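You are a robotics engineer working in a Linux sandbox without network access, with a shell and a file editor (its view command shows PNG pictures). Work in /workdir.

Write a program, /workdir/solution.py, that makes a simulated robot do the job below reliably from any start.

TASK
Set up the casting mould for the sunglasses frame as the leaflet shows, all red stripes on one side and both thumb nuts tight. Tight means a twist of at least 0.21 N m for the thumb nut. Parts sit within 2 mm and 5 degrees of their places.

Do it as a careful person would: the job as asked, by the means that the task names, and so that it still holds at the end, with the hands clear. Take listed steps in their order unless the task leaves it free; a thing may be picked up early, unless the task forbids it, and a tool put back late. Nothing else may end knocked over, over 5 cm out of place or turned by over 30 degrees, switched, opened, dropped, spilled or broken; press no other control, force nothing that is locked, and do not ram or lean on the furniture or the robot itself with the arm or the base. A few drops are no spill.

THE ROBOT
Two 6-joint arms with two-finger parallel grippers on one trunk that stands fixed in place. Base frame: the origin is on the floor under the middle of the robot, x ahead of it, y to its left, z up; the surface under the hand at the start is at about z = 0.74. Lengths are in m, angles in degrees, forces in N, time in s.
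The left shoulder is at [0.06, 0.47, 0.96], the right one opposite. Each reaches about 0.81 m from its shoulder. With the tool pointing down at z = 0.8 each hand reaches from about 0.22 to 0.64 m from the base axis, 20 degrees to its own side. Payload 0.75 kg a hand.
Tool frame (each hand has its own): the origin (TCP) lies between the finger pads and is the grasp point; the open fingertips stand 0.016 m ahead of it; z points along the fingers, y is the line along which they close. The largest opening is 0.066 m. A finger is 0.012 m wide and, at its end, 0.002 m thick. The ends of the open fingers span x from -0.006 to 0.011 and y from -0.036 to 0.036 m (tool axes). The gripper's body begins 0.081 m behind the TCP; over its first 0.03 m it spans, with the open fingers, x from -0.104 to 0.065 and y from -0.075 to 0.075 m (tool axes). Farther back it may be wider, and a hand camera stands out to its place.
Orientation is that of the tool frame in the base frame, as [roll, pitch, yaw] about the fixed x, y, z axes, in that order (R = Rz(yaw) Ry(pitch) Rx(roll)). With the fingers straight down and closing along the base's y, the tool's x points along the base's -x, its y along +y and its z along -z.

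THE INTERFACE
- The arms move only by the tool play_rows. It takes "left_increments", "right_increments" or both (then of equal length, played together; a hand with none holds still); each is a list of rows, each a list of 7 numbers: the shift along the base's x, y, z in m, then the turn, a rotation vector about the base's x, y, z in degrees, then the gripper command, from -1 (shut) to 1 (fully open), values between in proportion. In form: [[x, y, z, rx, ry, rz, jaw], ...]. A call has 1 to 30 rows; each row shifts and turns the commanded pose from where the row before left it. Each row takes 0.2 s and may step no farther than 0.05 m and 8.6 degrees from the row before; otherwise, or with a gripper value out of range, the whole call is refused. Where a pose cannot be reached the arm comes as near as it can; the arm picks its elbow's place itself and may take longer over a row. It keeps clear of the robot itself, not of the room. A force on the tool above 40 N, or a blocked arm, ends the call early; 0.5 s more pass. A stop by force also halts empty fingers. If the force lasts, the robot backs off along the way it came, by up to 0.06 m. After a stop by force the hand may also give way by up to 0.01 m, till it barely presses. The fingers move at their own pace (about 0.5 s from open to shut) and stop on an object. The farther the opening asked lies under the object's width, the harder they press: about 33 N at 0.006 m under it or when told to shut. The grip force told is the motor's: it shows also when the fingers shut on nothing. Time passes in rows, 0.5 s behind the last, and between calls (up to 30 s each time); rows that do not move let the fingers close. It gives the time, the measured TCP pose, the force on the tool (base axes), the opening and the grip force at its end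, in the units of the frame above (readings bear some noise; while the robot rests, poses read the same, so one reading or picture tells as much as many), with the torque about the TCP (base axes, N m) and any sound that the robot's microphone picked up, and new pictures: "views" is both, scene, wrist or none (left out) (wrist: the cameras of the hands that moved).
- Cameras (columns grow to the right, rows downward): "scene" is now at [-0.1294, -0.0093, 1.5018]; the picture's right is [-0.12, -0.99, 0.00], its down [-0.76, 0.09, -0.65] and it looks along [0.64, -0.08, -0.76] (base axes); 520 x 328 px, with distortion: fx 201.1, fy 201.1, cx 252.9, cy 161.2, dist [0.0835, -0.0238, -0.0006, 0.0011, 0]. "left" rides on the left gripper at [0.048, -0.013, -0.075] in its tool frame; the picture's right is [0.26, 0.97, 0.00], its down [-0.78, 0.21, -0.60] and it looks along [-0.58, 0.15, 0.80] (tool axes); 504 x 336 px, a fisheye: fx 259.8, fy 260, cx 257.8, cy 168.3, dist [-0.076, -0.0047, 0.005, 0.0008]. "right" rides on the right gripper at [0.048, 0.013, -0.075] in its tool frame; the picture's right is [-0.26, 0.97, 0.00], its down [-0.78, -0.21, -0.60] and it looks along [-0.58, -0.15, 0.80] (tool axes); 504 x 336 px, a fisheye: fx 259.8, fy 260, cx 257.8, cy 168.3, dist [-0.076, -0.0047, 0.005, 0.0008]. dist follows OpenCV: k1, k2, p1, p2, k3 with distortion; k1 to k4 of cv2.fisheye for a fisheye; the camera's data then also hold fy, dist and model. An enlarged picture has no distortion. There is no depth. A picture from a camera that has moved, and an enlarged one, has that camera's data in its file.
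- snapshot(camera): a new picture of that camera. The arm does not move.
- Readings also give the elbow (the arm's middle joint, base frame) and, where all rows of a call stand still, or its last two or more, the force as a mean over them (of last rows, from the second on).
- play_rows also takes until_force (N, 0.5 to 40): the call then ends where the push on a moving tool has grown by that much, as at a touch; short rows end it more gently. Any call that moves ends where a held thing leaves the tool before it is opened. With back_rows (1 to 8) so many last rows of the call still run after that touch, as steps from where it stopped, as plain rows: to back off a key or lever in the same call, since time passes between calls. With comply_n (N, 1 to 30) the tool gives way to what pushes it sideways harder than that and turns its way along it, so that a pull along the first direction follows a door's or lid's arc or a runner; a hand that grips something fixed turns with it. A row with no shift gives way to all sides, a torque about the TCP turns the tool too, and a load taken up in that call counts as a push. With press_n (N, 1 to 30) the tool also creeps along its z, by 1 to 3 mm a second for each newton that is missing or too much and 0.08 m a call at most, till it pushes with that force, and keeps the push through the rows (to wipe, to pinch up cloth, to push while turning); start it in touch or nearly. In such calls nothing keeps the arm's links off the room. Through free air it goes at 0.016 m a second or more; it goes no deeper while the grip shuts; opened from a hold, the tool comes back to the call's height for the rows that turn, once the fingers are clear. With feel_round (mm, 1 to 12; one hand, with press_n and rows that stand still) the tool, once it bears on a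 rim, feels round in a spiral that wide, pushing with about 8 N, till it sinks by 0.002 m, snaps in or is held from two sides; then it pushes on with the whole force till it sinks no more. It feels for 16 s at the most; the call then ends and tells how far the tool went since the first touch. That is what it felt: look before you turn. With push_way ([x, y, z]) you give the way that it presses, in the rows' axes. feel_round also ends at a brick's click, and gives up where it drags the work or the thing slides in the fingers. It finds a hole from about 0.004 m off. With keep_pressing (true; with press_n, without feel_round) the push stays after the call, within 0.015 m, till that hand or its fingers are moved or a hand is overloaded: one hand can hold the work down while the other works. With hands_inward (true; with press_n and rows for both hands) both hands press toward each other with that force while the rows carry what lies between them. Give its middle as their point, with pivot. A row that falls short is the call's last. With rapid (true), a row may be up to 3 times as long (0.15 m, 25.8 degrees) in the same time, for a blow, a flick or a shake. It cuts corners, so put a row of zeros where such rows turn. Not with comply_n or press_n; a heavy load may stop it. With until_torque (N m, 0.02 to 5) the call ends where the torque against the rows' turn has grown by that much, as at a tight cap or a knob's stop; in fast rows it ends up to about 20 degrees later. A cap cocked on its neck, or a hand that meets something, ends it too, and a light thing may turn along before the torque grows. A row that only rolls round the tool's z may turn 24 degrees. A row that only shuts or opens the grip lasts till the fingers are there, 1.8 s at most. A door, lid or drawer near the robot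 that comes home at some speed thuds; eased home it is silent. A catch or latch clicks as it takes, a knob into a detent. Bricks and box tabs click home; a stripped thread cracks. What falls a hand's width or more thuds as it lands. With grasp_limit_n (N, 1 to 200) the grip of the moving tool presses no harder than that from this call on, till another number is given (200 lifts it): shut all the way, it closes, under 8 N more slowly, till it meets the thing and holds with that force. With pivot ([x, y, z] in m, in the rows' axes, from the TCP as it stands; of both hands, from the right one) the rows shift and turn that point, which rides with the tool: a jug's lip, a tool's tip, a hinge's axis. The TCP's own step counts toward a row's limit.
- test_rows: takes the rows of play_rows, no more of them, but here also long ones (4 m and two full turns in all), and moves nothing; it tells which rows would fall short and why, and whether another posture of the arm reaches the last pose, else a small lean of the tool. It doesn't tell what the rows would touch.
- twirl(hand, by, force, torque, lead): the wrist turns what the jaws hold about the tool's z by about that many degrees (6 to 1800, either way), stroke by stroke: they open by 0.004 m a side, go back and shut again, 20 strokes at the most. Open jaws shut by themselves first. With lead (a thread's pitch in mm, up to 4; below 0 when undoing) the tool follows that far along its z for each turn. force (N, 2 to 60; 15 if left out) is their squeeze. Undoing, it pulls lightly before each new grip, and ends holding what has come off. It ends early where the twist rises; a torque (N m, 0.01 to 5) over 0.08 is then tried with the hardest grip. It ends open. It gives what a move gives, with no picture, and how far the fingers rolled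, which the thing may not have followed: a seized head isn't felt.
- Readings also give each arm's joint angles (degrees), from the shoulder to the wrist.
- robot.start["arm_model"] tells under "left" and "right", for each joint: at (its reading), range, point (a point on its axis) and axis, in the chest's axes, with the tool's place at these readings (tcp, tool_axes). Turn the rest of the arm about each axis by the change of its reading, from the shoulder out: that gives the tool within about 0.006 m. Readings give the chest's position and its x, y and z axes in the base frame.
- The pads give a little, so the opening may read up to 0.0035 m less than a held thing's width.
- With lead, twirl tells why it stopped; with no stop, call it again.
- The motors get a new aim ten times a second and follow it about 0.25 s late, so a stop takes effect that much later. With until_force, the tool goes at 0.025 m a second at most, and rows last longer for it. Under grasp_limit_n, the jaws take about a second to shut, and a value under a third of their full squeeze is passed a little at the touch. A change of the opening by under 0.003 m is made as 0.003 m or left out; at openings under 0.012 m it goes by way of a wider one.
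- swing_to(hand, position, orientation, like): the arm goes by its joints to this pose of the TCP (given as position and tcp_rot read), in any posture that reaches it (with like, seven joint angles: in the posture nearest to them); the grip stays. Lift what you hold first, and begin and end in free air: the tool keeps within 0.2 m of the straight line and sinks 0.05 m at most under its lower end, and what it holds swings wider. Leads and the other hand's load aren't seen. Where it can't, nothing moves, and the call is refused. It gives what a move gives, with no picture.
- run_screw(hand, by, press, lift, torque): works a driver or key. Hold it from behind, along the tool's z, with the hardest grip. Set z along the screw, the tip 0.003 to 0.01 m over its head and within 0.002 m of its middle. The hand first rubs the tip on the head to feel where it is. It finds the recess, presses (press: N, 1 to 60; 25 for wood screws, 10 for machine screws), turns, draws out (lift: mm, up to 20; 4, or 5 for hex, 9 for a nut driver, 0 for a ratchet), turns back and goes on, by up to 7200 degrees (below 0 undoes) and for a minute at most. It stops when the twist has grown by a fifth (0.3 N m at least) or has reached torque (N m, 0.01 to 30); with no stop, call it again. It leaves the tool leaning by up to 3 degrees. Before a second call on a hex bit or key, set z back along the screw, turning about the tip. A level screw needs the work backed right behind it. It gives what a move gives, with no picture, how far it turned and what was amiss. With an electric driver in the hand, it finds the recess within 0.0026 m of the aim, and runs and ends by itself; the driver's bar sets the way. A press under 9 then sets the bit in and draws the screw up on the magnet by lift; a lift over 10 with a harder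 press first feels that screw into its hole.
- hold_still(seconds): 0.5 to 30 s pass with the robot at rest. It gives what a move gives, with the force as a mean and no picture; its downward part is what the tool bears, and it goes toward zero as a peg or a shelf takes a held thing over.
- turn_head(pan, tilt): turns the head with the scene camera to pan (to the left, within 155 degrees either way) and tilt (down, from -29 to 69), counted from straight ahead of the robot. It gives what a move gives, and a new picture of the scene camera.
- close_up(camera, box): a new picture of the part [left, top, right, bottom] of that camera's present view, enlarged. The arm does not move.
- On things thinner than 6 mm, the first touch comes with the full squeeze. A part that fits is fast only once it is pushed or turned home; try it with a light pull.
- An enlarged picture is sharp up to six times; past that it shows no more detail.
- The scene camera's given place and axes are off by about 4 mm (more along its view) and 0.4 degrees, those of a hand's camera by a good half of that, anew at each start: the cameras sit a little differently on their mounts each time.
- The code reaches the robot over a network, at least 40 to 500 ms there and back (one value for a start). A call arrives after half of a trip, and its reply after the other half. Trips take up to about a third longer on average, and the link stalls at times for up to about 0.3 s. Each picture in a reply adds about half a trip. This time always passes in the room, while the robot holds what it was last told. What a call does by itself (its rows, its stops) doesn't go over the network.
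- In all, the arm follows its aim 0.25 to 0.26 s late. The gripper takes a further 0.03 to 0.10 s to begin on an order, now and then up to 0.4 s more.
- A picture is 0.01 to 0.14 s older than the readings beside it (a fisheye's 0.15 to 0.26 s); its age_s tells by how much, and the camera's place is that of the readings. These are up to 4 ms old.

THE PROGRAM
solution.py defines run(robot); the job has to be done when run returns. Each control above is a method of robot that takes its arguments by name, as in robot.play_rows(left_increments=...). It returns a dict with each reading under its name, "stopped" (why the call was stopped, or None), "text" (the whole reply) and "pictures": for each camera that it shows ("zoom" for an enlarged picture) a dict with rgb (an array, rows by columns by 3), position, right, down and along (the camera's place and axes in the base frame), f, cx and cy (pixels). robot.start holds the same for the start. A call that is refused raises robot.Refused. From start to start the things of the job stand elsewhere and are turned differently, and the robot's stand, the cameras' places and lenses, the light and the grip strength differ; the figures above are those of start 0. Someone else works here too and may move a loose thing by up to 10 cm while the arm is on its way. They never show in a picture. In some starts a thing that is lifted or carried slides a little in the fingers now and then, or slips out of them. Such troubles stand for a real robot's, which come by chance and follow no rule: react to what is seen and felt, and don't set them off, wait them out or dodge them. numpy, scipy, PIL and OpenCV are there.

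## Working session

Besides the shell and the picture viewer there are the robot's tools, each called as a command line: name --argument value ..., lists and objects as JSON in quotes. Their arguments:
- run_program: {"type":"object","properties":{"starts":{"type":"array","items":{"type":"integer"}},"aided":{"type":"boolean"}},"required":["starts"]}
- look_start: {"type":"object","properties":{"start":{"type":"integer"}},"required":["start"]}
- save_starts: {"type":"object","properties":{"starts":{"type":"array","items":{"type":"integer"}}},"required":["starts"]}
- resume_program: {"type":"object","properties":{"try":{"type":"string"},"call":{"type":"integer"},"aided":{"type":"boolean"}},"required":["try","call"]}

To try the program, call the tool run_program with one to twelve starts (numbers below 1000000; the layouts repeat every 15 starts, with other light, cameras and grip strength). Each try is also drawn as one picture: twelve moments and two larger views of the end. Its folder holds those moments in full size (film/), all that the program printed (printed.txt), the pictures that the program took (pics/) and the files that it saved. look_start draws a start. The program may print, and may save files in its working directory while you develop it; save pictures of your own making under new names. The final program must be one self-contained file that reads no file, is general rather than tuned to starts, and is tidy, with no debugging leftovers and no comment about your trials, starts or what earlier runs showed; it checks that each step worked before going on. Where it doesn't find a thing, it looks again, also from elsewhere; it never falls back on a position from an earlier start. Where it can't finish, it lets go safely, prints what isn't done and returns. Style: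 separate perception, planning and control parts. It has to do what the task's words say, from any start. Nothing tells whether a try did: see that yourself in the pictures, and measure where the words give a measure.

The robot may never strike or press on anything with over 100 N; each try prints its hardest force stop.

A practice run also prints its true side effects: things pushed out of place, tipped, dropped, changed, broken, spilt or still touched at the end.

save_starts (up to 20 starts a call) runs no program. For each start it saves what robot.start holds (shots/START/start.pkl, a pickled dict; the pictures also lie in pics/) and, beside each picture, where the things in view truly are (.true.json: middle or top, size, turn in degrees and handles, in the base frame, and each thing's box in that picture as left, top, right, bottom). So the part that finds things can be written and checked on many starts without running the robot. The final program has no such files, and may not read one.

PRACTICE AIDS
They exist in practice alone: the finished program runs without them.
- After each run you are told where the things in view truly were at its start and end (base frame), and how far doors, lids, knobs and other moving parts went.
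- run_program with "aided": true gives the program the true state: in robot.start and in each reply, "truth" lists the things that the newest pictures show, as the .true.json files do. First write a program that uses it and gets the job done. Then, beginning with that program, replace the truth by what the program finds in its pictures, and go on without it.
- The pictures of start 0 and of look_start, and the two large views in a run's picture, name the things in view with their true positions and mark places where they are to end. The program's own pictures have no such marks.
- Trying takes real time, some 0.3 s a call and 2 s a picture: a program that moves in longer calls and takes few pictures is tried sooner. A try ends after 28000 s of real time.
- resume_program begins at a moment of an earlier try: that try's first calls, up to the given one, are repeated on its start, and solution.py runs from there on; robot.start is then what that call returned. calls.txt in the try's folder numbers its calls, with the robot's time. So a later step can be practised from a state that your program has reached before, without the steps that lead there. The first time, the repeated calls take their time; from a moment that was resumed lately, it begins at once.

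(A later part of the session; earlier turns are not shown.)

```bash
cd /workdir && cat src/h_place.py && cat src/c_parts.py
```

```text
# ======================================================================================
# The job
# ======================================================================================

FLAT = mm_and_degrees(2, 2, 0.5, 0.3, 0.3, 1.5)
SMALL_KINDS = [BLUE_CORE, YELLOW_CORE, FUNNEL, NOSE_CORE, NUT, INSERT, WASHER, RISER, CORE_PIN, GUIDE_PIN]


def ring(centre, radius, count):
    return [centre + rot_z(2 * np.pi * k / count) @ [0, radius, 0] for k in range(count)]


class Workplace:
    """The robot, what is known of the room, and the looks and free moves that find it out."""

    def __init__(self, robot):
        self.robot = robot
        self.models = {side: ArmModel(side, robot.start) for side in SIDES}
        self.hands = {side: Hand(robot, self.models[side]) for side in SIDES}
        self.calibration = Calibration(self.models)
        self.cameras = Cameras(robot, self.hands, self.calibration)
        self.chance = np.random.default_rng(1)
        self.table = self.bolster = self.load = None
        self.boards, self.uprights, self.loose, self.mould, self.tints, self.lost = [], [], [], [], {}, {}

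    def report(self, *what):
        pass

    def things(self, *without):
        return [thing for thing in [DECK, *self.boards, *self.uprights, *self.loose, *self.mould] if thing not in without]

    def obstacles(self, *without):
        return [thing.body for thing in self.things(*without)]

    def other(self, hand):
        return self.hands[SIDES[hand.side == SIDES[0]]]

    def other_arm(self, hand):
        other = self.other(hand)
        return arm_bodies(other.model, other.q, other.width)

    def passage(self, hand):
        load = [self.load] if self.load and self.load.hand is hand else []
        return Passage(hand.model, max(hand.jaw, hand.width), [(each.thing.solid, each.held) for each in load],
                       self.obstacles(*(each.thing for each in load)) + self.other_arm(hand))

    def travel(self, hand, pose, rest=0):
        passage = self.passage(hand)
        up, down = passage.rise(hand.pose), passage.rise(pose)
        if up:
            hand.glide(raised(hand.pose, up))
        hand.sweep(*passage.route(hand.q, hand.model.joints_for(raised(pose, down))), rest=0 if down else rest)
        if down:
            hand.glide(pose, rest=rest)

    def park(self, hand):
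        pose = frame(tool_axes(0, 0, 0), (0.25, 0.42 if hand.side == "left" else -0.46, 1.05))
        if np.abs(hand.error(pose, PINCH)).max() > 0.05:
            self.travel(hand, pose)

    def find_furniture(self):
        """Finds the bolster, the boards, the plates, the wall and the leaflet with the head's camera."""
        for tilt in (44, 36, 52):
            self.robot.turn_head(pan=0, tilt=tilt)
            self.table = TableMap(self.cameras.wide("scene"))
            boards = self.table.rectangles("wood", 12 * MM, (0.25, 0.25), 2)
            bolsters = [pose for pose in self.table.rectangles("grey", 14 * MM, (0.248, 0.09), 3)
                        if all(np.linalg.norm((pose - board)[:, 3]) > 0.18 for board in boards)]
            if bolsters and len(boards) == 2:
                break
        else:
            raise Trouble("the bolster plate and the two boards are not to be seen")
        self.bolster = Thing(bolster_shape(), bolsters[0], colours=["pale"])
        self.mould, self.loose, self.calibration.sightings = [self.bolster], [], []
        self.boards = [Thing(board_shape(), pose) for pose in sorted(boards, key=lambda pose: pose[1, 3])]
        self.uprights = self.table.uprights(self.bolster.pose, self.boards + self.mould)
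        for kind in (CAVITY, COVER, BAR):
            for pose in self.table.rectangles(kind.colour, BLOCKS + kind.height, np.ptp(kind.solid.corners, axis=0)[:2]):
                self.loose.append(Thing(kind.solid, raised(pose, BLOCKS), kind))
        pictures = []
        for thing in self.loose + self.mould + self.boards:
            pictures.append(self.cameras.close("scene", apply(thing.pose, thing.solid.corners)))
            lay_flat(pictures[-1:], thing, self.obstacles(thing), self.table.tint)
        return pictures[-3:]

    def look_round(self, hand, targets, distance=0.19):
        """Shows each target to the hand's camera from a side of its own."""
        for target in targets:
            obstacles = self.obstacles() + self.other_arm(hand)
            pose = viewpoint(hand.model, target, distance + self.chance.uniform(0, 0.05), obstacles, self.chance)
            if pose is not None:
                self.travel(hand, pose, rest=4)
                yield target

    def survey(self):
        """Finds the furniture, the errors of arms and cameras, and the parts."""
        for side in SIDES[::-1]:
            self.park(self.hands[side])
        wide = self.find_furniture()
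        fixed, close = self.mould + self.boards, []
        for picture in wide:
            self.calibration.sight(picture, fixed, self.loose, 0.2 * DEG)
        middle, right, left = (thing.pose[:3, 3] + 15 * MM * UP for thing in fixed)
        tours = {"left": [left + (0, -0.08, 0), left, left + (0.03, -0.06, 0), left + (-0.04, -0.1, 0)]
                 + [middle + (0, y, 0) for y in (0.1, 0.06, 0.02, 0.08)],
                 "right": [middle + (0, y, 0) for y in (-0.12, -0.04, 0.02, -0.08)]
                 + ring(right, 0.15, 11) + ring(right, 0.05, 2)}
        for side, tour in tours.items():
            hand, mounts = self.hands[side], []
            for target in self.look_round(hand, tour):
                wide.append(self.cameras.wide(side))
                mounts.append(self.calibration.find_mount(wide[-1], hand.width))
                hand.model.seen_mount = frame(hand.model.given_mount[:3, :3], np.median(mounts, axis=0))
                self.calibration.sight(wide[-1], fixed, self.loose, (2.5 if len(mounts) < 4 else 1) * DEG)
                self.calibration.solve()
                if side == "right":
                    close.append(self.cameras.close(side, target, border=140))
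            self.tints[side] = table_tint([picture for picture in wide if picture.camera == side], self.table)
            self.park(hand)
        self.calibration.sightings = []
        for picture in wide:
            self.calibration.sight(picture, fixed, self.loose, 0.2 * DEG)
        self.calibration.solve()
        for plate in self.loose:
            views = [picture for picture in wide if picture.camera == "left"][:4]
            match = fit(views, [plate.body], plate.pose, FLAT * [5, 5, 1, 1, 1, 1], self.obstacles(plate))
            plate.pose = match.motion @ plate.pose
        close = [self.cameras.picture(picture.camera, picture.data, OPEN) for picture in close]
        pegs = [(peg_shape(), self.boards[0].pose @ frame(rot_z(k * np.pi / 2))) for k in range(4)]
        self.boards.append(Thing(*max(pegs, key=lambda body: align(close, [body], body[1], FLAT / 3, (4, 2)).support)))
        self.pick_out(SMALL_KINDS, close + self.overviews(right), right)

    def overviews(self, centre):
        """Enlarged pictures of the table round a place, from the head."""
        self.tints["scene"] = self.table.tint
        return [self.cameras.close("scene", centre + [[0, 0, 0], [x, y, 0], [x, 0, 0], [0, y, 0]], 2)
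                for x in (-0.2, 0.2) for y in (-0.2, 0.2)]

    def missing(self, kind):
        return sum(step[0] is kind for step in LEAFLET) - sum(thing.kind is kind for thing in self.loose + self.mould)

    def pick_out(self, kinds, pictures, centre):
        for kind in kinds:
            if self.missing(kind):
                volume = Volume(pictures, self.tints, centre[:2] - 0.2, centre[:2] + 0.2, kind.colour, self.things())
                self.loose += pick_out(kind, self.missing(kind), volume, pictures, self.things(), self.chance)

    def search(self, kind):
        """Looks for a small part, first where it was last seen, if anywhere, and then all over the table."""
        x, y = self.bolster.pose[:2, 3]
        last_seen = [self.lost[kind].middle] if kind in self.lost else []
        for place in last_seen + [(x + dx, y + dy) for dy in (0, -0.28, -0.45, 0.28) for dx in (-0.12, 0.08)]:
            if self.missing(kind):
                centre = np.r_[place[:2], TABLE + 15 * MM]
                hand = self.hands["left" if centre[1] > 0.03 else "right"]
                self.park(self.other(hand))
                hand.jaw = OPEN
                pictures = [self.cameras.close(hand.side, target, border=140)
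                            for target in self.look_round(hand, [centre] + ring(centre, 0.07, 6))]
                self.pick_out([kind] + [other for other in SMALL_KINDS if other is not kind], pictures, centre)

    def search_plate(self, kind):
        """Looks for a plate from the head, and then from several sides with the nearer hand.

        From the head the bolster looks like the cavity plate, so it is looked at last.
        """
        for hand in self.hands.values():
            self.park(hand)
        table = TableMap(self.cameras.wide("scene"))
        patches = table.rectangles(kind.colour, BOARD + kind.height, np.ptp(kind.solid.corners, axis=0)[:2], 3)
        for pose in sorted(patches, key=lambda pose: kind is CAVITY and np.linalg.norm((pose - self.bolster.pose)[:, 3]) < 0.06):
            if self.missing(kind):
                plate = Thing(kind.solid, raised(pose, BOARD), kind)
                pictures = [self.cameras.close("scene", apply(plate.pose, kind.solid.corners), 12)]
                lay_flat(pictures, plate, self.obstacles(), table.tint)
                hand = self.hands["left" if plate.middle[1] > -0.04 else "right"]
                pictures += [self.cameras.wide(hand.side) for _ in self.look_round(hand, ring(plate.middle, 0.04, 3))]
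                match = fit(pictures[::-1], [plate.body], plate.pose, np.repeat([7 * MM, 3 * DEG], 3), self.obstacles())
                plate.pose, plate.home = match.motion @ plate.pose, self.lost.get(kind, plate).home
                gaps = [solid.distance(apply(inverse(place), plate.middle[None]), 1 * MM) for solid, place in self.obstacles()]
                self.loose += [plate] * bool(match.support > 0.55 and min(gaps) > 0)

    def search_mould(self):
        """Finds the mould again from the head, after it has been pushed or moved."""
        for hand in self.hands.values():
            self.park(hand)
        table, options = TableMap(self.cameras.wide("scene")), []
        for pose in [self.bolster.pose] + table.rectangles("grey", 14 * MM, (0.248, 0.09), 2):
            pose = pose @ frame(rot_z(np.pi * (pose[:3, 0] @ self.bolster.pose[:3, 0] < 0)))
            motion = pose @ inverse(self.bolster.pose)
            picture = self.cameras.close("scene", apply(pose, self.bolster.solid.corners), 12)
            match = fit([picture], [(thing.solid, motion @ thing.pose) for thing in self.mould], pose,
                        mm_and_degrees(10, 10, 0.3, 0.05, 0.05, 4), self.obstacles(*self.mould))
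            options.append((match.support, match.motion @ motion))
        self.move_mould(max(options, key=lambda option: option[0])[1], self.bolster.middle)

    def move_mould(self, motion, point):
        """Notes that the mould has slid on the table as this motion carries the point; gives that slide."""
        slide = flat_frame(*apply(motion, point)[:2], point[2], yaw_of(motion)) @ frame(None, -point)
        for thing in self.mould:
            thing.pose = slide @ thing.pose
        return slide


class Kind:
    """A sort of part: its shape, the turns that leave it alike, and where the fingertips may pinch it.

    A pinch is a point in the part, the bearing of the line along which the fingers close, and the width there.
    `entry` is how far the part travels from the mouth of its place to its seat, and `slip` how much of that
    it may go by itself. `lies` holds the other ways in which it rests: tipped by an angle towards a bearing.
    """

    def __init__(self, name, colour, solid, pinches, entry, slip, folds=1, flips=False, lies=(), rolls=(0,), cap=99):
        self.name, self.colour, self.solid, self.pinches, self.rolls = name, colour, solid.finish(), pinches, rolls
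        self.entry, self.slip, self.round, self.large = entry * MM, slip * MM, folds > 2, solid.radius > 0.05
        rests = [rot_y(tilt * DEG) @ rot_z(-bearing * DEG) for tilt, bearing in ((0, 0), *lies)]
        self.rests = np.array([frame(axes, -(axes @ solid.middle) * [1, 1, 0] - UP * (solid.corners @ axes[2]).min())
                               for axes in rests])
        self.height, self.cap = solid.corners[:, 2].max(), cap * MM
        self.turns = np.array([frame(rot_z(2 * np.pi * k / folds)) for k in range(folds)])
        self.alike = np.r_[self.turns, frame(rot_y(np.pi), UP * self.height) @ self.turns] if flips else self.turns

    def probes(self):
        """Points within the part, and points a little outside it."""
        low, high = self.solid.corners.min(0) - 4 * MM, self.solid.corners.max(0) + 4 * MM
        points = np.random.default_rng(0).uniform(low, high, (6000, 3))
        depth = np.min([(points @ planes[:, :3].T + planes[:, 3]).max(1) for planes in self.solid.planes], axis=0)
        shows = points[:, 2] > self.height - self.cap
        return points[shows & (depth < 0)][:60], points[shows & (depth > 1.5 * MM) & (depth < 4 * MM)][:60]


class Thing:
    """A body in the room.

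    A plate knows where it was first picked up. A part knows its step of the leaflet once it is in the mould, whether that
    is done, how often it was found sitting badly and, for a nut, whether it has met its seat and how many strokes
    proved it tight.
    """

    home, step, done, faults, snug, proofs = None, None, False, 0, False, 0

    def __init__(self, solid, pose, kind=None, colours=()):
        self.solid, self.pose, self.kind = solid, pose, kind
        self.colours = [kind.colour] + ["pale"] * (kind.colour == "grey") if kind else colours

    @property
    def body(self):
        return self.solid, self.pose

    @property
    def middle(self):
        return apply(self.pose, self.solid.middle)


ROUND = 24
STUD, STUD_TOP = 97, 70
BOARD, BLOCKS = 12 * MM, 19 * MM
THREAD, TIGHT = 7.5 * MM, 0.21
LENS = np.array([(24, 17), (23.4, 18.4), (22.1, 19), (-23.5, 19), (-24.8, 18.4), (-25.4, 17), (-25.3, 9.8), (-24, 1.3),
                 (-18.8, -12.9), (-16.1, -15.5), (-9.8, -18.3), (-6.1, -19), (6, -19), (9.4, -18.5), (16.4, -15.8),
                 (18.9, -13.2), (20.2, -10.4), (23.6, 1.9), (24, 5.1)])
NOSE = rounded([(4.5, 10), (-4.5, 10), (-9, -10), (9, -10)], 2)


def mirrored(outline, side):
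    return (outline * [side, 1])[::side]


def pin_shape(radius, height, chamfer):
    return Solid(0.7).prism(circle(radius), 0, height, chamfer, chamfer)


def lens_kind(colour, side):
    solid = Solid(1).prism(mirrored(LENS, side), 0, 22, 1.2, 1.2).hole(circle(4.5), 22, 1.2, True)
    pinches = [((0, 0, 14), 90, 38), ((0, 0, 16.5), 90, 38), ((-0.7 * side, 10, 14), 0, 49.4)]
    return Kind(colour + " lens core", colour, solid, pinches, 16, 1.5, lies=[(90, 90), (180, 0)])


def plate_shape(height, chamfer, level, gap, rim):
    """What the cavity plate and the cover share: the stripe, the holes for studs and pins, the places of the cores."""
    solid = Solid(1.2).prism(box(224, 60, 5), 0, height, top=chamfer)
    for side in (-1, 1):
        solid.hole(circle(4.65, STUD * side), height, chamfer).hole(circle(3.35, 82 * side, -20 * side), height, chamfer)
        solid.hole(mirrored(grown(LENS, gap) + [35, 0], side), level, rim)
        solid.hole(box(6 + 2 * gap, 10 + 2 * gap, 0, 68 * side, 11), level, rim)
    solid.hole(grown(NOSE, gap) + [0, -9], level, rim)
    return solid.mark(np.insert(box(60, 5.2, 0, 30, height / 2), 1, -30, axis=1))


def cavity_shape():
    solid = plate_shape(14, 0.4, 9, 0.35, 0)
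    return solid.hole(circle(4.45, -35), 4).hole(circle(4.45, 35), 4)


def cover_shape():
    solid = plate_shape(12, 0.6, 12, 0.75, 0.6).hole(circle(4.35, 0, 18), 12, 0.6)
    return solid.hole(circle(3.45, -68, -17), 12, 0.6).hole(circle(3.45, 68, -17), 12, 0.6)


def bar_shape():
    solid = Solid(1.2).prism(box(220, 18, 3), 0, 8, top=0.6)
    return solid.hole(circle(4.65, -STUD), 8, 0.6).hole(circle(4.65, STUD), 8, 0.6)


def bolster_shape():
    solid = Solid(1.2).prism(box(248, 90, 6), 0, 14, top=0.5)
    for side in (-1, 1):
        solid.turned([(3.95, 14), (3.95, STUD_TOP - 1.8), (3, STUD_TOP)], STUD * side, stands=True)
        solid.hole(circle(4.15, 35 * side), 14, 0.5)
    return solid.mark(np.c_[box(60, 6, 0, 30, -38), np.full(4, 14)]).finish()


def board_shape():
    return Solid(3).prism(box(250, 250), 0, 12).finish()


def peg_shape():
    """What stands up from the board of the small parts."""
    solid = Solid(0.8).turned([(3.3, 12), (3.3, 22)], 22, -28, True).turned([(3.3, 12), (3.3, 22)], 22, -89.5, True)
    return solid.prism(box(14.4, 21.6, 0, 22, 36), 12, 18.5).prism(box(14.4, 21.6, 0, 22, 92), 12, 18.5).finish()


def on_axis(width, *heights):
    return [((0, 0, z), 0, width) for z in heights]


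ON_SIDE, ON_HEAD = (90, 0), (180, 0)
CORE_PIN = Kind("core pin", "pale", pin_shape(4, 28, 1.2), on_axis(8, 19, 22), 8, 1, ROUND, True, [ON_SIDE], cap=3)
GUIDE_PIN = Kind("guide pin", "black", pin_shape(3, 22, 1), on_axis(6, 15, 17.5), 10, 1, ROUND, True, [ON_SIDE])
BLUE_CORE, YELLOW_CORE = lens_kind("blue", -1), lens_kind("yellow", 1)
INSERT = Kind("hinge insert", "yellow", Solid(0.7).prism(box(6, 10), 0, 22, 1, 1),
              [((0, 0, z), bearing, width) for z in (15, 17.5) for bearing, width in ((0, 6), (90, 10))],
              5, 1.5, 2, True, [ON_SIDE, (90, 90)])
NOSE_CORE = Kind("nose core", "orange", Solid(0.8).prism(NOSE, 0, 22, 1.2, 1.2),
                 [pinch for z in (15, 17.5) for pinch in (((0, 0, z), 90, 20), ((0, -3, z), 0, 17.5))],
                 10, 1.5, 1, True, [(90, -90), (90, 12.7)])
CAVITY = Kind("cavity plate", "grey", cavity_shape(), [((0, 0, z), 90, 60) for z in (4.5, 6, 8)], 56, 2)
COVER = Kind("cover plate", "teal", cover_shape(), [((0, 0, z), 90, 60) for z in (4, 5.5, 7)], 42, 2)
BAR = Kind("clamp bar", "black", bar_shape(), [((0, 0, z), 90, 18) for z in (3, 4.5)], 30, 8,
           rolls=(0, -10, 10, -19, 19, -26, 26))
WASHER = Kind("washer", "pale", Solid(0.7).prism(circle(10), 0, 5, 0.3, 0.3).hole(circle(4.35), 5, 1, True), on_axis(20, 0.8, 2),
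              22, 4, ROUND, True)
NUT = Kind("thumb nut", "yellow", Solid(0.8).prism(circle(8.5), 0, 5).prism(circle(13.85), 5, 15).hole(circle(4.35), 15, 0, True),
           on_axis(28, 8, 10), 17, 0, ROUND, lies=[ON_SIDE, ON_HEAD])
FUNNEL = Kind("funnel", "red", Solid(1).prism(circle(4), 0, 7, bottom=0.8).prism(circle(6.9), 7, 18)
              .turned([(6.9, 18), (16.9, 33.6), (16.9, 45)]).hole(circle(13.9), 45), on_axis(34, 37, 39.5),
              7, 0, ROUND, lies=[(70, 0), ON_HEAD])
RISER = Kind("riser", "pale", Solid(0.8).prism(circle(3.1), 0, 7, bottom=0.6).prism(circle(6), 7, 45).hole(circle(2.95), 45),
             on_axis(12, 27, 35, 40), 7, 0, ROUND, lies=[ON_SIDE, ON_HEAD])
STUD_FOOT = Kind("stud", "pale", pin_shape(4, 20, 1), on_axis(8, 7, 10), 0, 0, ROUND)

# The leaflet: each part's kind and its place on the bolster, with x to the right and y to the back.
LEAFLET = [(CORE_PIN, 35, 0, 6), (CORE_PIN, -35, 0, 6),
           (CAVITY, 0, 0, 14),
           (BLUE_CORE, -35, 0, 18), (YELLOW_CORE, 35, 0, 18),
           (INSERT, -68, 11, 18), (INSERT, 68, 11, 18), (NOSE_CORE, 0, -9, 18),
           (GUIDE_PIN, -82, 20, 18), (GUIDE_PIN, 82, -20, 18),
           (COVER, 0, 0, 28),
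           (BAR, 0, 0, 40),
           (WASHER, -STUD, 0, 48), (WASHER, STUD, 0, 48),
           (NUT, -STUD, 0, 53), (NUT, STUD, 0, 53),
           (FUNNEL, 0, 18, 33), (RISER, -68, -17, 33), (RISER, 68, -17, 33)]


def finger_ring(back, front, inner, outer, z):
    return box(front - back, outer - inner, 0, (front + back) / 2, (inner + outer) / 2), z


FINGERTIP = Solid(0.8).loft([finger_ring(-20.2, 19.3, 5.4, 24.6, -36), finger_ring(-0.9, 9.2, 0, 1.4, 16)]).finish()
FINGER = (Solid(3).loft([finger_ring(-20.2, 19.3, 5.4, 24.6, -36), finger_ring(-0.9, 9.2, 0, 1.4, 16)])
          .loft([finger_ring(-22, 22, 7, 28, -78), finger_ring(-30, 30, 6.8, 29, -54), finger_ring(-25, 28, 6, 28, -42),
                 finger_ring(-20.2, 19.3, 5.4, 24.6, -36)]).finish())
RAIL = Solid(5).prism(box(50, 154, 0, -5), -102, -78).finish()
PALM = (Solid(5).prism(box(58, 162, 0, -5), -106, -74).prism(box(70, 62, 0, -6), -220, -106)
        .plate([(20, -84), (45, -74), (57, -70), (68, -81), (60, -96), (20, -96)], -25, 25)
        .plate([(-104, -93), (-120, -117), (-75, -142), (-40, -140), (-40, -117)], -28, 28).finish())
FOREARM = Solid(10).prism(box(90, 90), -20, 330).finish()
UPPER_ARM = Solid(10).prism(box(90, 100), 100, 340).finish()
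PINCH = np.array([4, 0, 15.5]) * MM


def hand_bodies(tool, width, palm=RAIL, finger=FINGER):
    """The fingers and the body behind them."""
    fingers = [(finger, tool @ frame(np.diag([1, side, 1]), (0, side * width / 2, 0))) for side in (1, -1)]
    return fingers + [(palm, tool)] * bool(palm)


# Colours as redness, blueness and brightness counted from the table's, each with how far it may stray.
COLOURS = {"table": ((0, 0, -0.2), (0.03, 0.04, 0.35)), "wood": ((0.28, -0.21, 0.1), (0.07, 0.1, 0.5)),
           "grey": ((0.13, 0.1, 0.2), (0.045, 0.07, 0.4)), "teal": ((-0.65, -0.05, -0.2), (0.25, 0.15, 0.6)),
           "black": ((0.1, 0.05, -1.7), (0.25, 0.25, 0.45)), "red": ((1.25, -0.3, -0.6), (0.25, 0.25, 1)),
           "blue": ((-0.3, 0.57, -0.3), (0.2, 0.15, 1)), "orange": ((0.7, -0.72, -0.2), (0.1, 0.25, 0.7)),
           "yellow": ((0.32, -1.25, -0.4), (0.13, 0.36, 1)), "pale": ((0.17, 0.02, 0.1), (0.05, 0.065, 0.7))}

DECK = Thing(Solid(20).prism(box(500, 1200, 0, -70), 0, 100).finish(), frame(None, UP * TABLE), colours=COLOURS)


def likeness(tints, colour):
    """From 0 to 1. Where the picture is burnt out, a colour looks less red than it is."""
    middle, spread = np.float32(COLOURS[colour])
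    off, burnt = tints[..., :3] - middle, tints[..., 3]
    off[..., 0] += np.clip(-off[..., 0], 0, 0.15 * burnt)
    off[..., 1] -= np.clip(off[..., 1], 0, 0.3 * burnt * max(-middle[1], 0))
    return (1 - burnt * (colour == "table")) / (1 + (off ** 2 @ spread ** -2) ** 2 / 9)
```

```bash
cd /workdir && cat dev/t6.py && cat dev/t8.py && cat exp/a.py
```

```text
from st import *
import re,time
def at(run,start,what):
    s=open(f'/workdir/runs/{run:03d}_start{start}/notes.txt').read()
    return int(re.search(r'\[(\d+)\|[\d|]+\] +step +\d+ '+what,s).group(1))
def show(m): return 'None' if m is None else '%s c%.2f fin %d roll %2.0f end %s'%(m.side[0],m.cost,m.final,np.arcsin(abs((m.start@m.grip.pose)[2,1]))/DEG,(m.end[:2,3]/MM).round())
for run,start in ((39,116),(35,117),(39,123),(39,130),(39,119)):
  for what in ('clamp bar','cover plate','cavity plate'):
    for dx in (0,.008,.025) if what=='clamp bar' else (.025,):
        J=state(run,start,at(run,start,what));J.lost={}
        step=next(s for s in LEAFLET if s[0].name==what)
        for t in J.mould+J.loose:
            if t.kind is None or not t.kind.large: t.home=None
        th=next(t for t in J.loose if t.kind is step[0])
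        if start==116 and what=='clamp bar': th.pose=flat_frame(.653,.176,TABLE+BLOCKS,-106*DEG)
        J.move_mould(frame(None,(dx,-dx/2,0)),J.bolster.middle);out=[];t0=time.time()
        for k in range(3):
            J.load=None;m=J.plan(th,J.seat(step));out.append(show(m))
            if m is None: break
            th.pose=m.start;th.home=th.pose if th.home is None else th.home
            J.load=Load(J.hands[m.side],th,m.grip,m.grip.squeezed(inverse(m.grip.pose)))
            m=J.plan(th,J.seat(step));out.append('>'+show(m))
            if m is None or m.final: break
            th.pose=m.end
        print(start,what[:5],(J.bolster.pose[:2,3]/MM).round(),'%.1fs'%(time.time()-t0),' | '.join(out),flush=True)
import glob,re,numpy as np
for f in sorted(glob.glob('/workdir/runs/0[2-4]*_start*/notes.txt')):
    name=f.split('/')[3]
    if int(name[:3])<29: continue
    L=open(f).read().split('\n');on=False;row=[];
    for l in L:
        t=re.sub(r'^\[[\d|]+\] *','',l)
        if re.match(r'step +11',t): on=True
        if re.match(r'step +12',t): break
        if not on: continue
        m=re.match(r'(re)?plan clamp bar (\w)\w+ cost ([\d.]+) w\d+ final (\w)\w+ lean (\d+)',t)
        if m: row.append(('|' if not m[1] else '')+'%s%s%s/%s'%(m[2],m[4],m[3][:3],m[5]))
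        m=re.match(r'fit check_hold mm \[(.*?)\] deg \[(.*?)\] sup ([\d.]+)',t)
        if m: v=np.fromstring(m[1],sep=' ');row.append('%.0f:%s'%(v[0],m[3][2:]))
        m=re.match(r'(sink|bear|home) .*?\[(.*?)\]',t)
        if m and (m[1]!='sink' or not any(r.startswith('S') for r in row[-6:])): row.append({'sink':'S%.0f'%np.fromstring(m[2],sep=' ')[2],'bear':'b','home':'H'}[m[1]])
        if 'TROUBLE' in t: row.append('X')
    if row: print(name.replace('_start','/'),'L%d'%(int(name.split('start')[1])%15),' '.join(row).replace('b b','bb').replace('b b','bb')[:190])
def body(J,r):
    try:
        if not J.bolster: J.prepare()
        J.assemble()
    except Trouble as t: r.note('FAILED',t)
    J.attempt(J.clear_hands,times=3)
    r.note('DONE' if not J.steps_left() else 'NOT DONE %s'%[LEAFLET.index(s) for s in J.steps_left()])
```

```bash
cd /workdir && cd dev && python3 t8.py; ls ../runs | tail -30
```

```text
029/11 L11 |lT3.9/27 0:74 1:75 -1:78 lT0.9/24 1:75 2:75 S27 H X |rT0.6/3 -0:75 -2:75 -1:75 rT0.6/0 0:76 -0:77 S31 bbbbbb H X rT0.6/0 0:77 -0:77 S31 bbbbb H
029/14 L14 |lT0.7/15 1:79 1:79 2:79 lT0.6/15 1:78 1:78 S26 bbb H
029/6 L6 |lT1.0/31 1:78 3:79 3:79 lT0.7/31 0:78 0:78 S23 b H
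029/8 L8 |lT1.0/25 0:78 1:79 1:78 lT0.6/26 1:79 1:79 S29 bbb H
030/10 L10 |lT1.0/30 -0:78 -0:78 0:78 lT0.7/30 0:79 0:79 S30 bbbbbb S7 bb H
030/13 L13 |lT0.8/20 1:77 1:77 2:77 lT0.6/21 0:78 0:78 S27 b H
030/16 L1 |lT0.9/30 0:78 0:79 0:78 lT0.7/31 -1:76 7:74 S27 H
030/18 L3 |lT3.2/27 1:74 2:75 1:79 lT0.8/26 0:76 0:76 S28 b H
030/2 L2 |lT0.7/15 1:78 1:78 1:78 lT0.6/15 1:77 1:77 S30 bb H
030/9 L9 |lT0.7/15 1:78 1:78 1:78 lT0.6/15 0:77 0:77 S28 bbb H
031/0 L0 |lT1.4/18 2:77 3:77 3:78 lT0.6/16 0:77 -0:77 S31 bbbbbb S22 bb H
031/12 L12 |lT4.0/29 2:66 5:65 -3:75 lT1.5/28 -1:75 -1:75 S30 bbbbbbbbb S3 H X |rT0.6/2 -3:75 -6:75 -5:75 rT0.6/2 -1:80 -2:80 S31 bbbbbb X rT1.1/1 -0:80 -1:80 S30 bbb H
031/4 L4 |lT0.7/20 1:79 1:79 1:79 lT0.6/20 0:78 0:77 S25 H
031/5 L5 |lT0.7/15 1:80 1:80 1:80 lT0.6/15 0:79 0:79 S30 bb H
031/7 L7 |lT0.7/20 -1:78 -2:78 -2:78 lT0.6/20 0:77 -0:77 S29 bbb H
031/9 L9 |lT0.7/15 1:78 1:78 1:78 lT0.6/15 0:78 0:77 S27 H
032/21 L6 |lT1.0/30 0:77 1:78 1:78 lT0.7/30 0:77 0:77 S30 b H
032/23 L8 |lT1.0/25 1:79 2:79 1:79 lT0.6/25 1:78 2:78 S27 H
032/26 L11 |lT3.3/27 1:74 2:74 1:77 lT1.0/25 1:74 1:74 S30 b H
032/29 L14 |lT0.7/16 1:80 1:80 1:80 lT0.6/16 1:79 1:79 S27 bbbbb
032/33 L3 |lT2.9/27 2:73 3:75 3:78 lT0.9/26 -0:73 -1:74 S28 bb H
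032/46 L1 |lT1.0/30 1:79 1:79 1:79 lT0.7/30 0:78 0:78 S26 b H
034/105 L0 |lT1.4/18 2:77 2:77 1:78 lT0.6/16 1:77 -0:77 S33 bbbbbb X lT1.1/16 -1:78 -2:78 S32 bbbbbb S5 bbb
034/107 L2 |lT0.7/15 0:76 -0:76 -0:76 lT0.6/15 1:76 1:76 S26 H
034/109 L4 |lT0.7/20 1:77 1:78 1:78 lT0.6/20 2:76 2:76 S28 b H
034/110 L5 |lT0.7/15 0:79 -0:79 0:79 lT0.6/15 0:79 0:79 S29 bbbbbbb H
034/112 L7 |lT0.7/20 0:77 -0:78 0:79 lT0.6/19 1:78 1:78 S32 bbbbbbb
034/114 L9 |lT0.7/16 X |lT0.8/15 0:71 -2:71 -1:69 lT1.0/14 -2:69 -2:71 S30 bbbbb H
035/106 L1 |lT0.9/30 1:78 1:79 1:79 lT0.7/30 0:77 0:77 S32 bbb H
035/111 L6 |lT1.1/30 0:77 0:77 1:79 lT0.8/30 -0:76 1:78 S25 b H
035/117 L12 |lT4.3/32 -1:72 -1:73 -0:74 lT1.9/22 2:60 8:71 S29 bbbbbbbbb S7 H
035/118 L13 |lT0.7/16 1:76 1:78 1:78 lT0.6/15 1:78 1:78 S26 H
039/113 L8 |lT1.1/25 1:78 2:78 2:78 lT0.6/25 1:79 1:79 S28 H
039/116 L11 |rT0.6/10 X X X X X X X X X X X X X
039/119 L14 |lT0.7/15 0:81 -0:80 -0:80 lT0.7/15 1:79 1:79 S30 bbbbbbbb X lT1.1/15 2:79 2:79 S27 bbbbb H
039/123 L3 |lT3.1/27 2:74 3:75 1:78 lT0.8/26 0:74 1:74 S24 H
039/124 L4 |lT0.7/20 1:78 2:79 1:78 lT0.6/21 1:77 1:77 S29 b H
039/130 L10 |lT1.0/30 1:78 2:79 1:78 lT0.7/30 -0:77 -0:77 S26 b H
041/210 L0 |lT1.4/18 1:77 1:77 1:77 lT0.6/15 0:78 -1:78 S31 bbbbbb H
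041/213 L3 |lT3.1/35 1:75 1:75 -0:76 lT0.7/31 2:74 2:74 S30 bbbbbb S6 bb H
041/221 L11 |lT3.7/39 -4:75 -6:76 0:76 lT0.8/30 5:66 10:73 S30 bbbbbb X lT1.2/30 1:73 1:73 S34 bbbbbb X lT1.7/29 X X |rT3.4/30 X |rT3.5/32 X |lT3.8/36 X X X X X X X X X X X X X X X X X X
041/222 L12 |lT4.1/38 -4:73 -5:73 0:75 lT0.8/30 6:69 9:73 S30 bbbbb H
041/236 L11 |lT3.8/38 -2:74 -2:75 0:71 lT0.8/30 4:69 7:73 S36 bbbbbb H X X X X X X X X X X X X X X X X X X X X X X X X
041/237 L12 |lT3.9/38 -4:75 -5:76 0:75 lT0.7/31 0:58 9:73 S33 bbbbbbbbbbb S5 H
034_start110
034_start112
034_start114
035_start106
035_start108
035_start111
035_start115
035_start117
035_start118
036_start115
037_start115
038_start115
039_start113
039_start116
039_start119
039_start123
039_start124
039_start130
040_start200
040_start201
040_start202
040_start203
040_start204
040_start206
041_start210
041_start213
041_start221
041_start222
041_start236
041_start237
```

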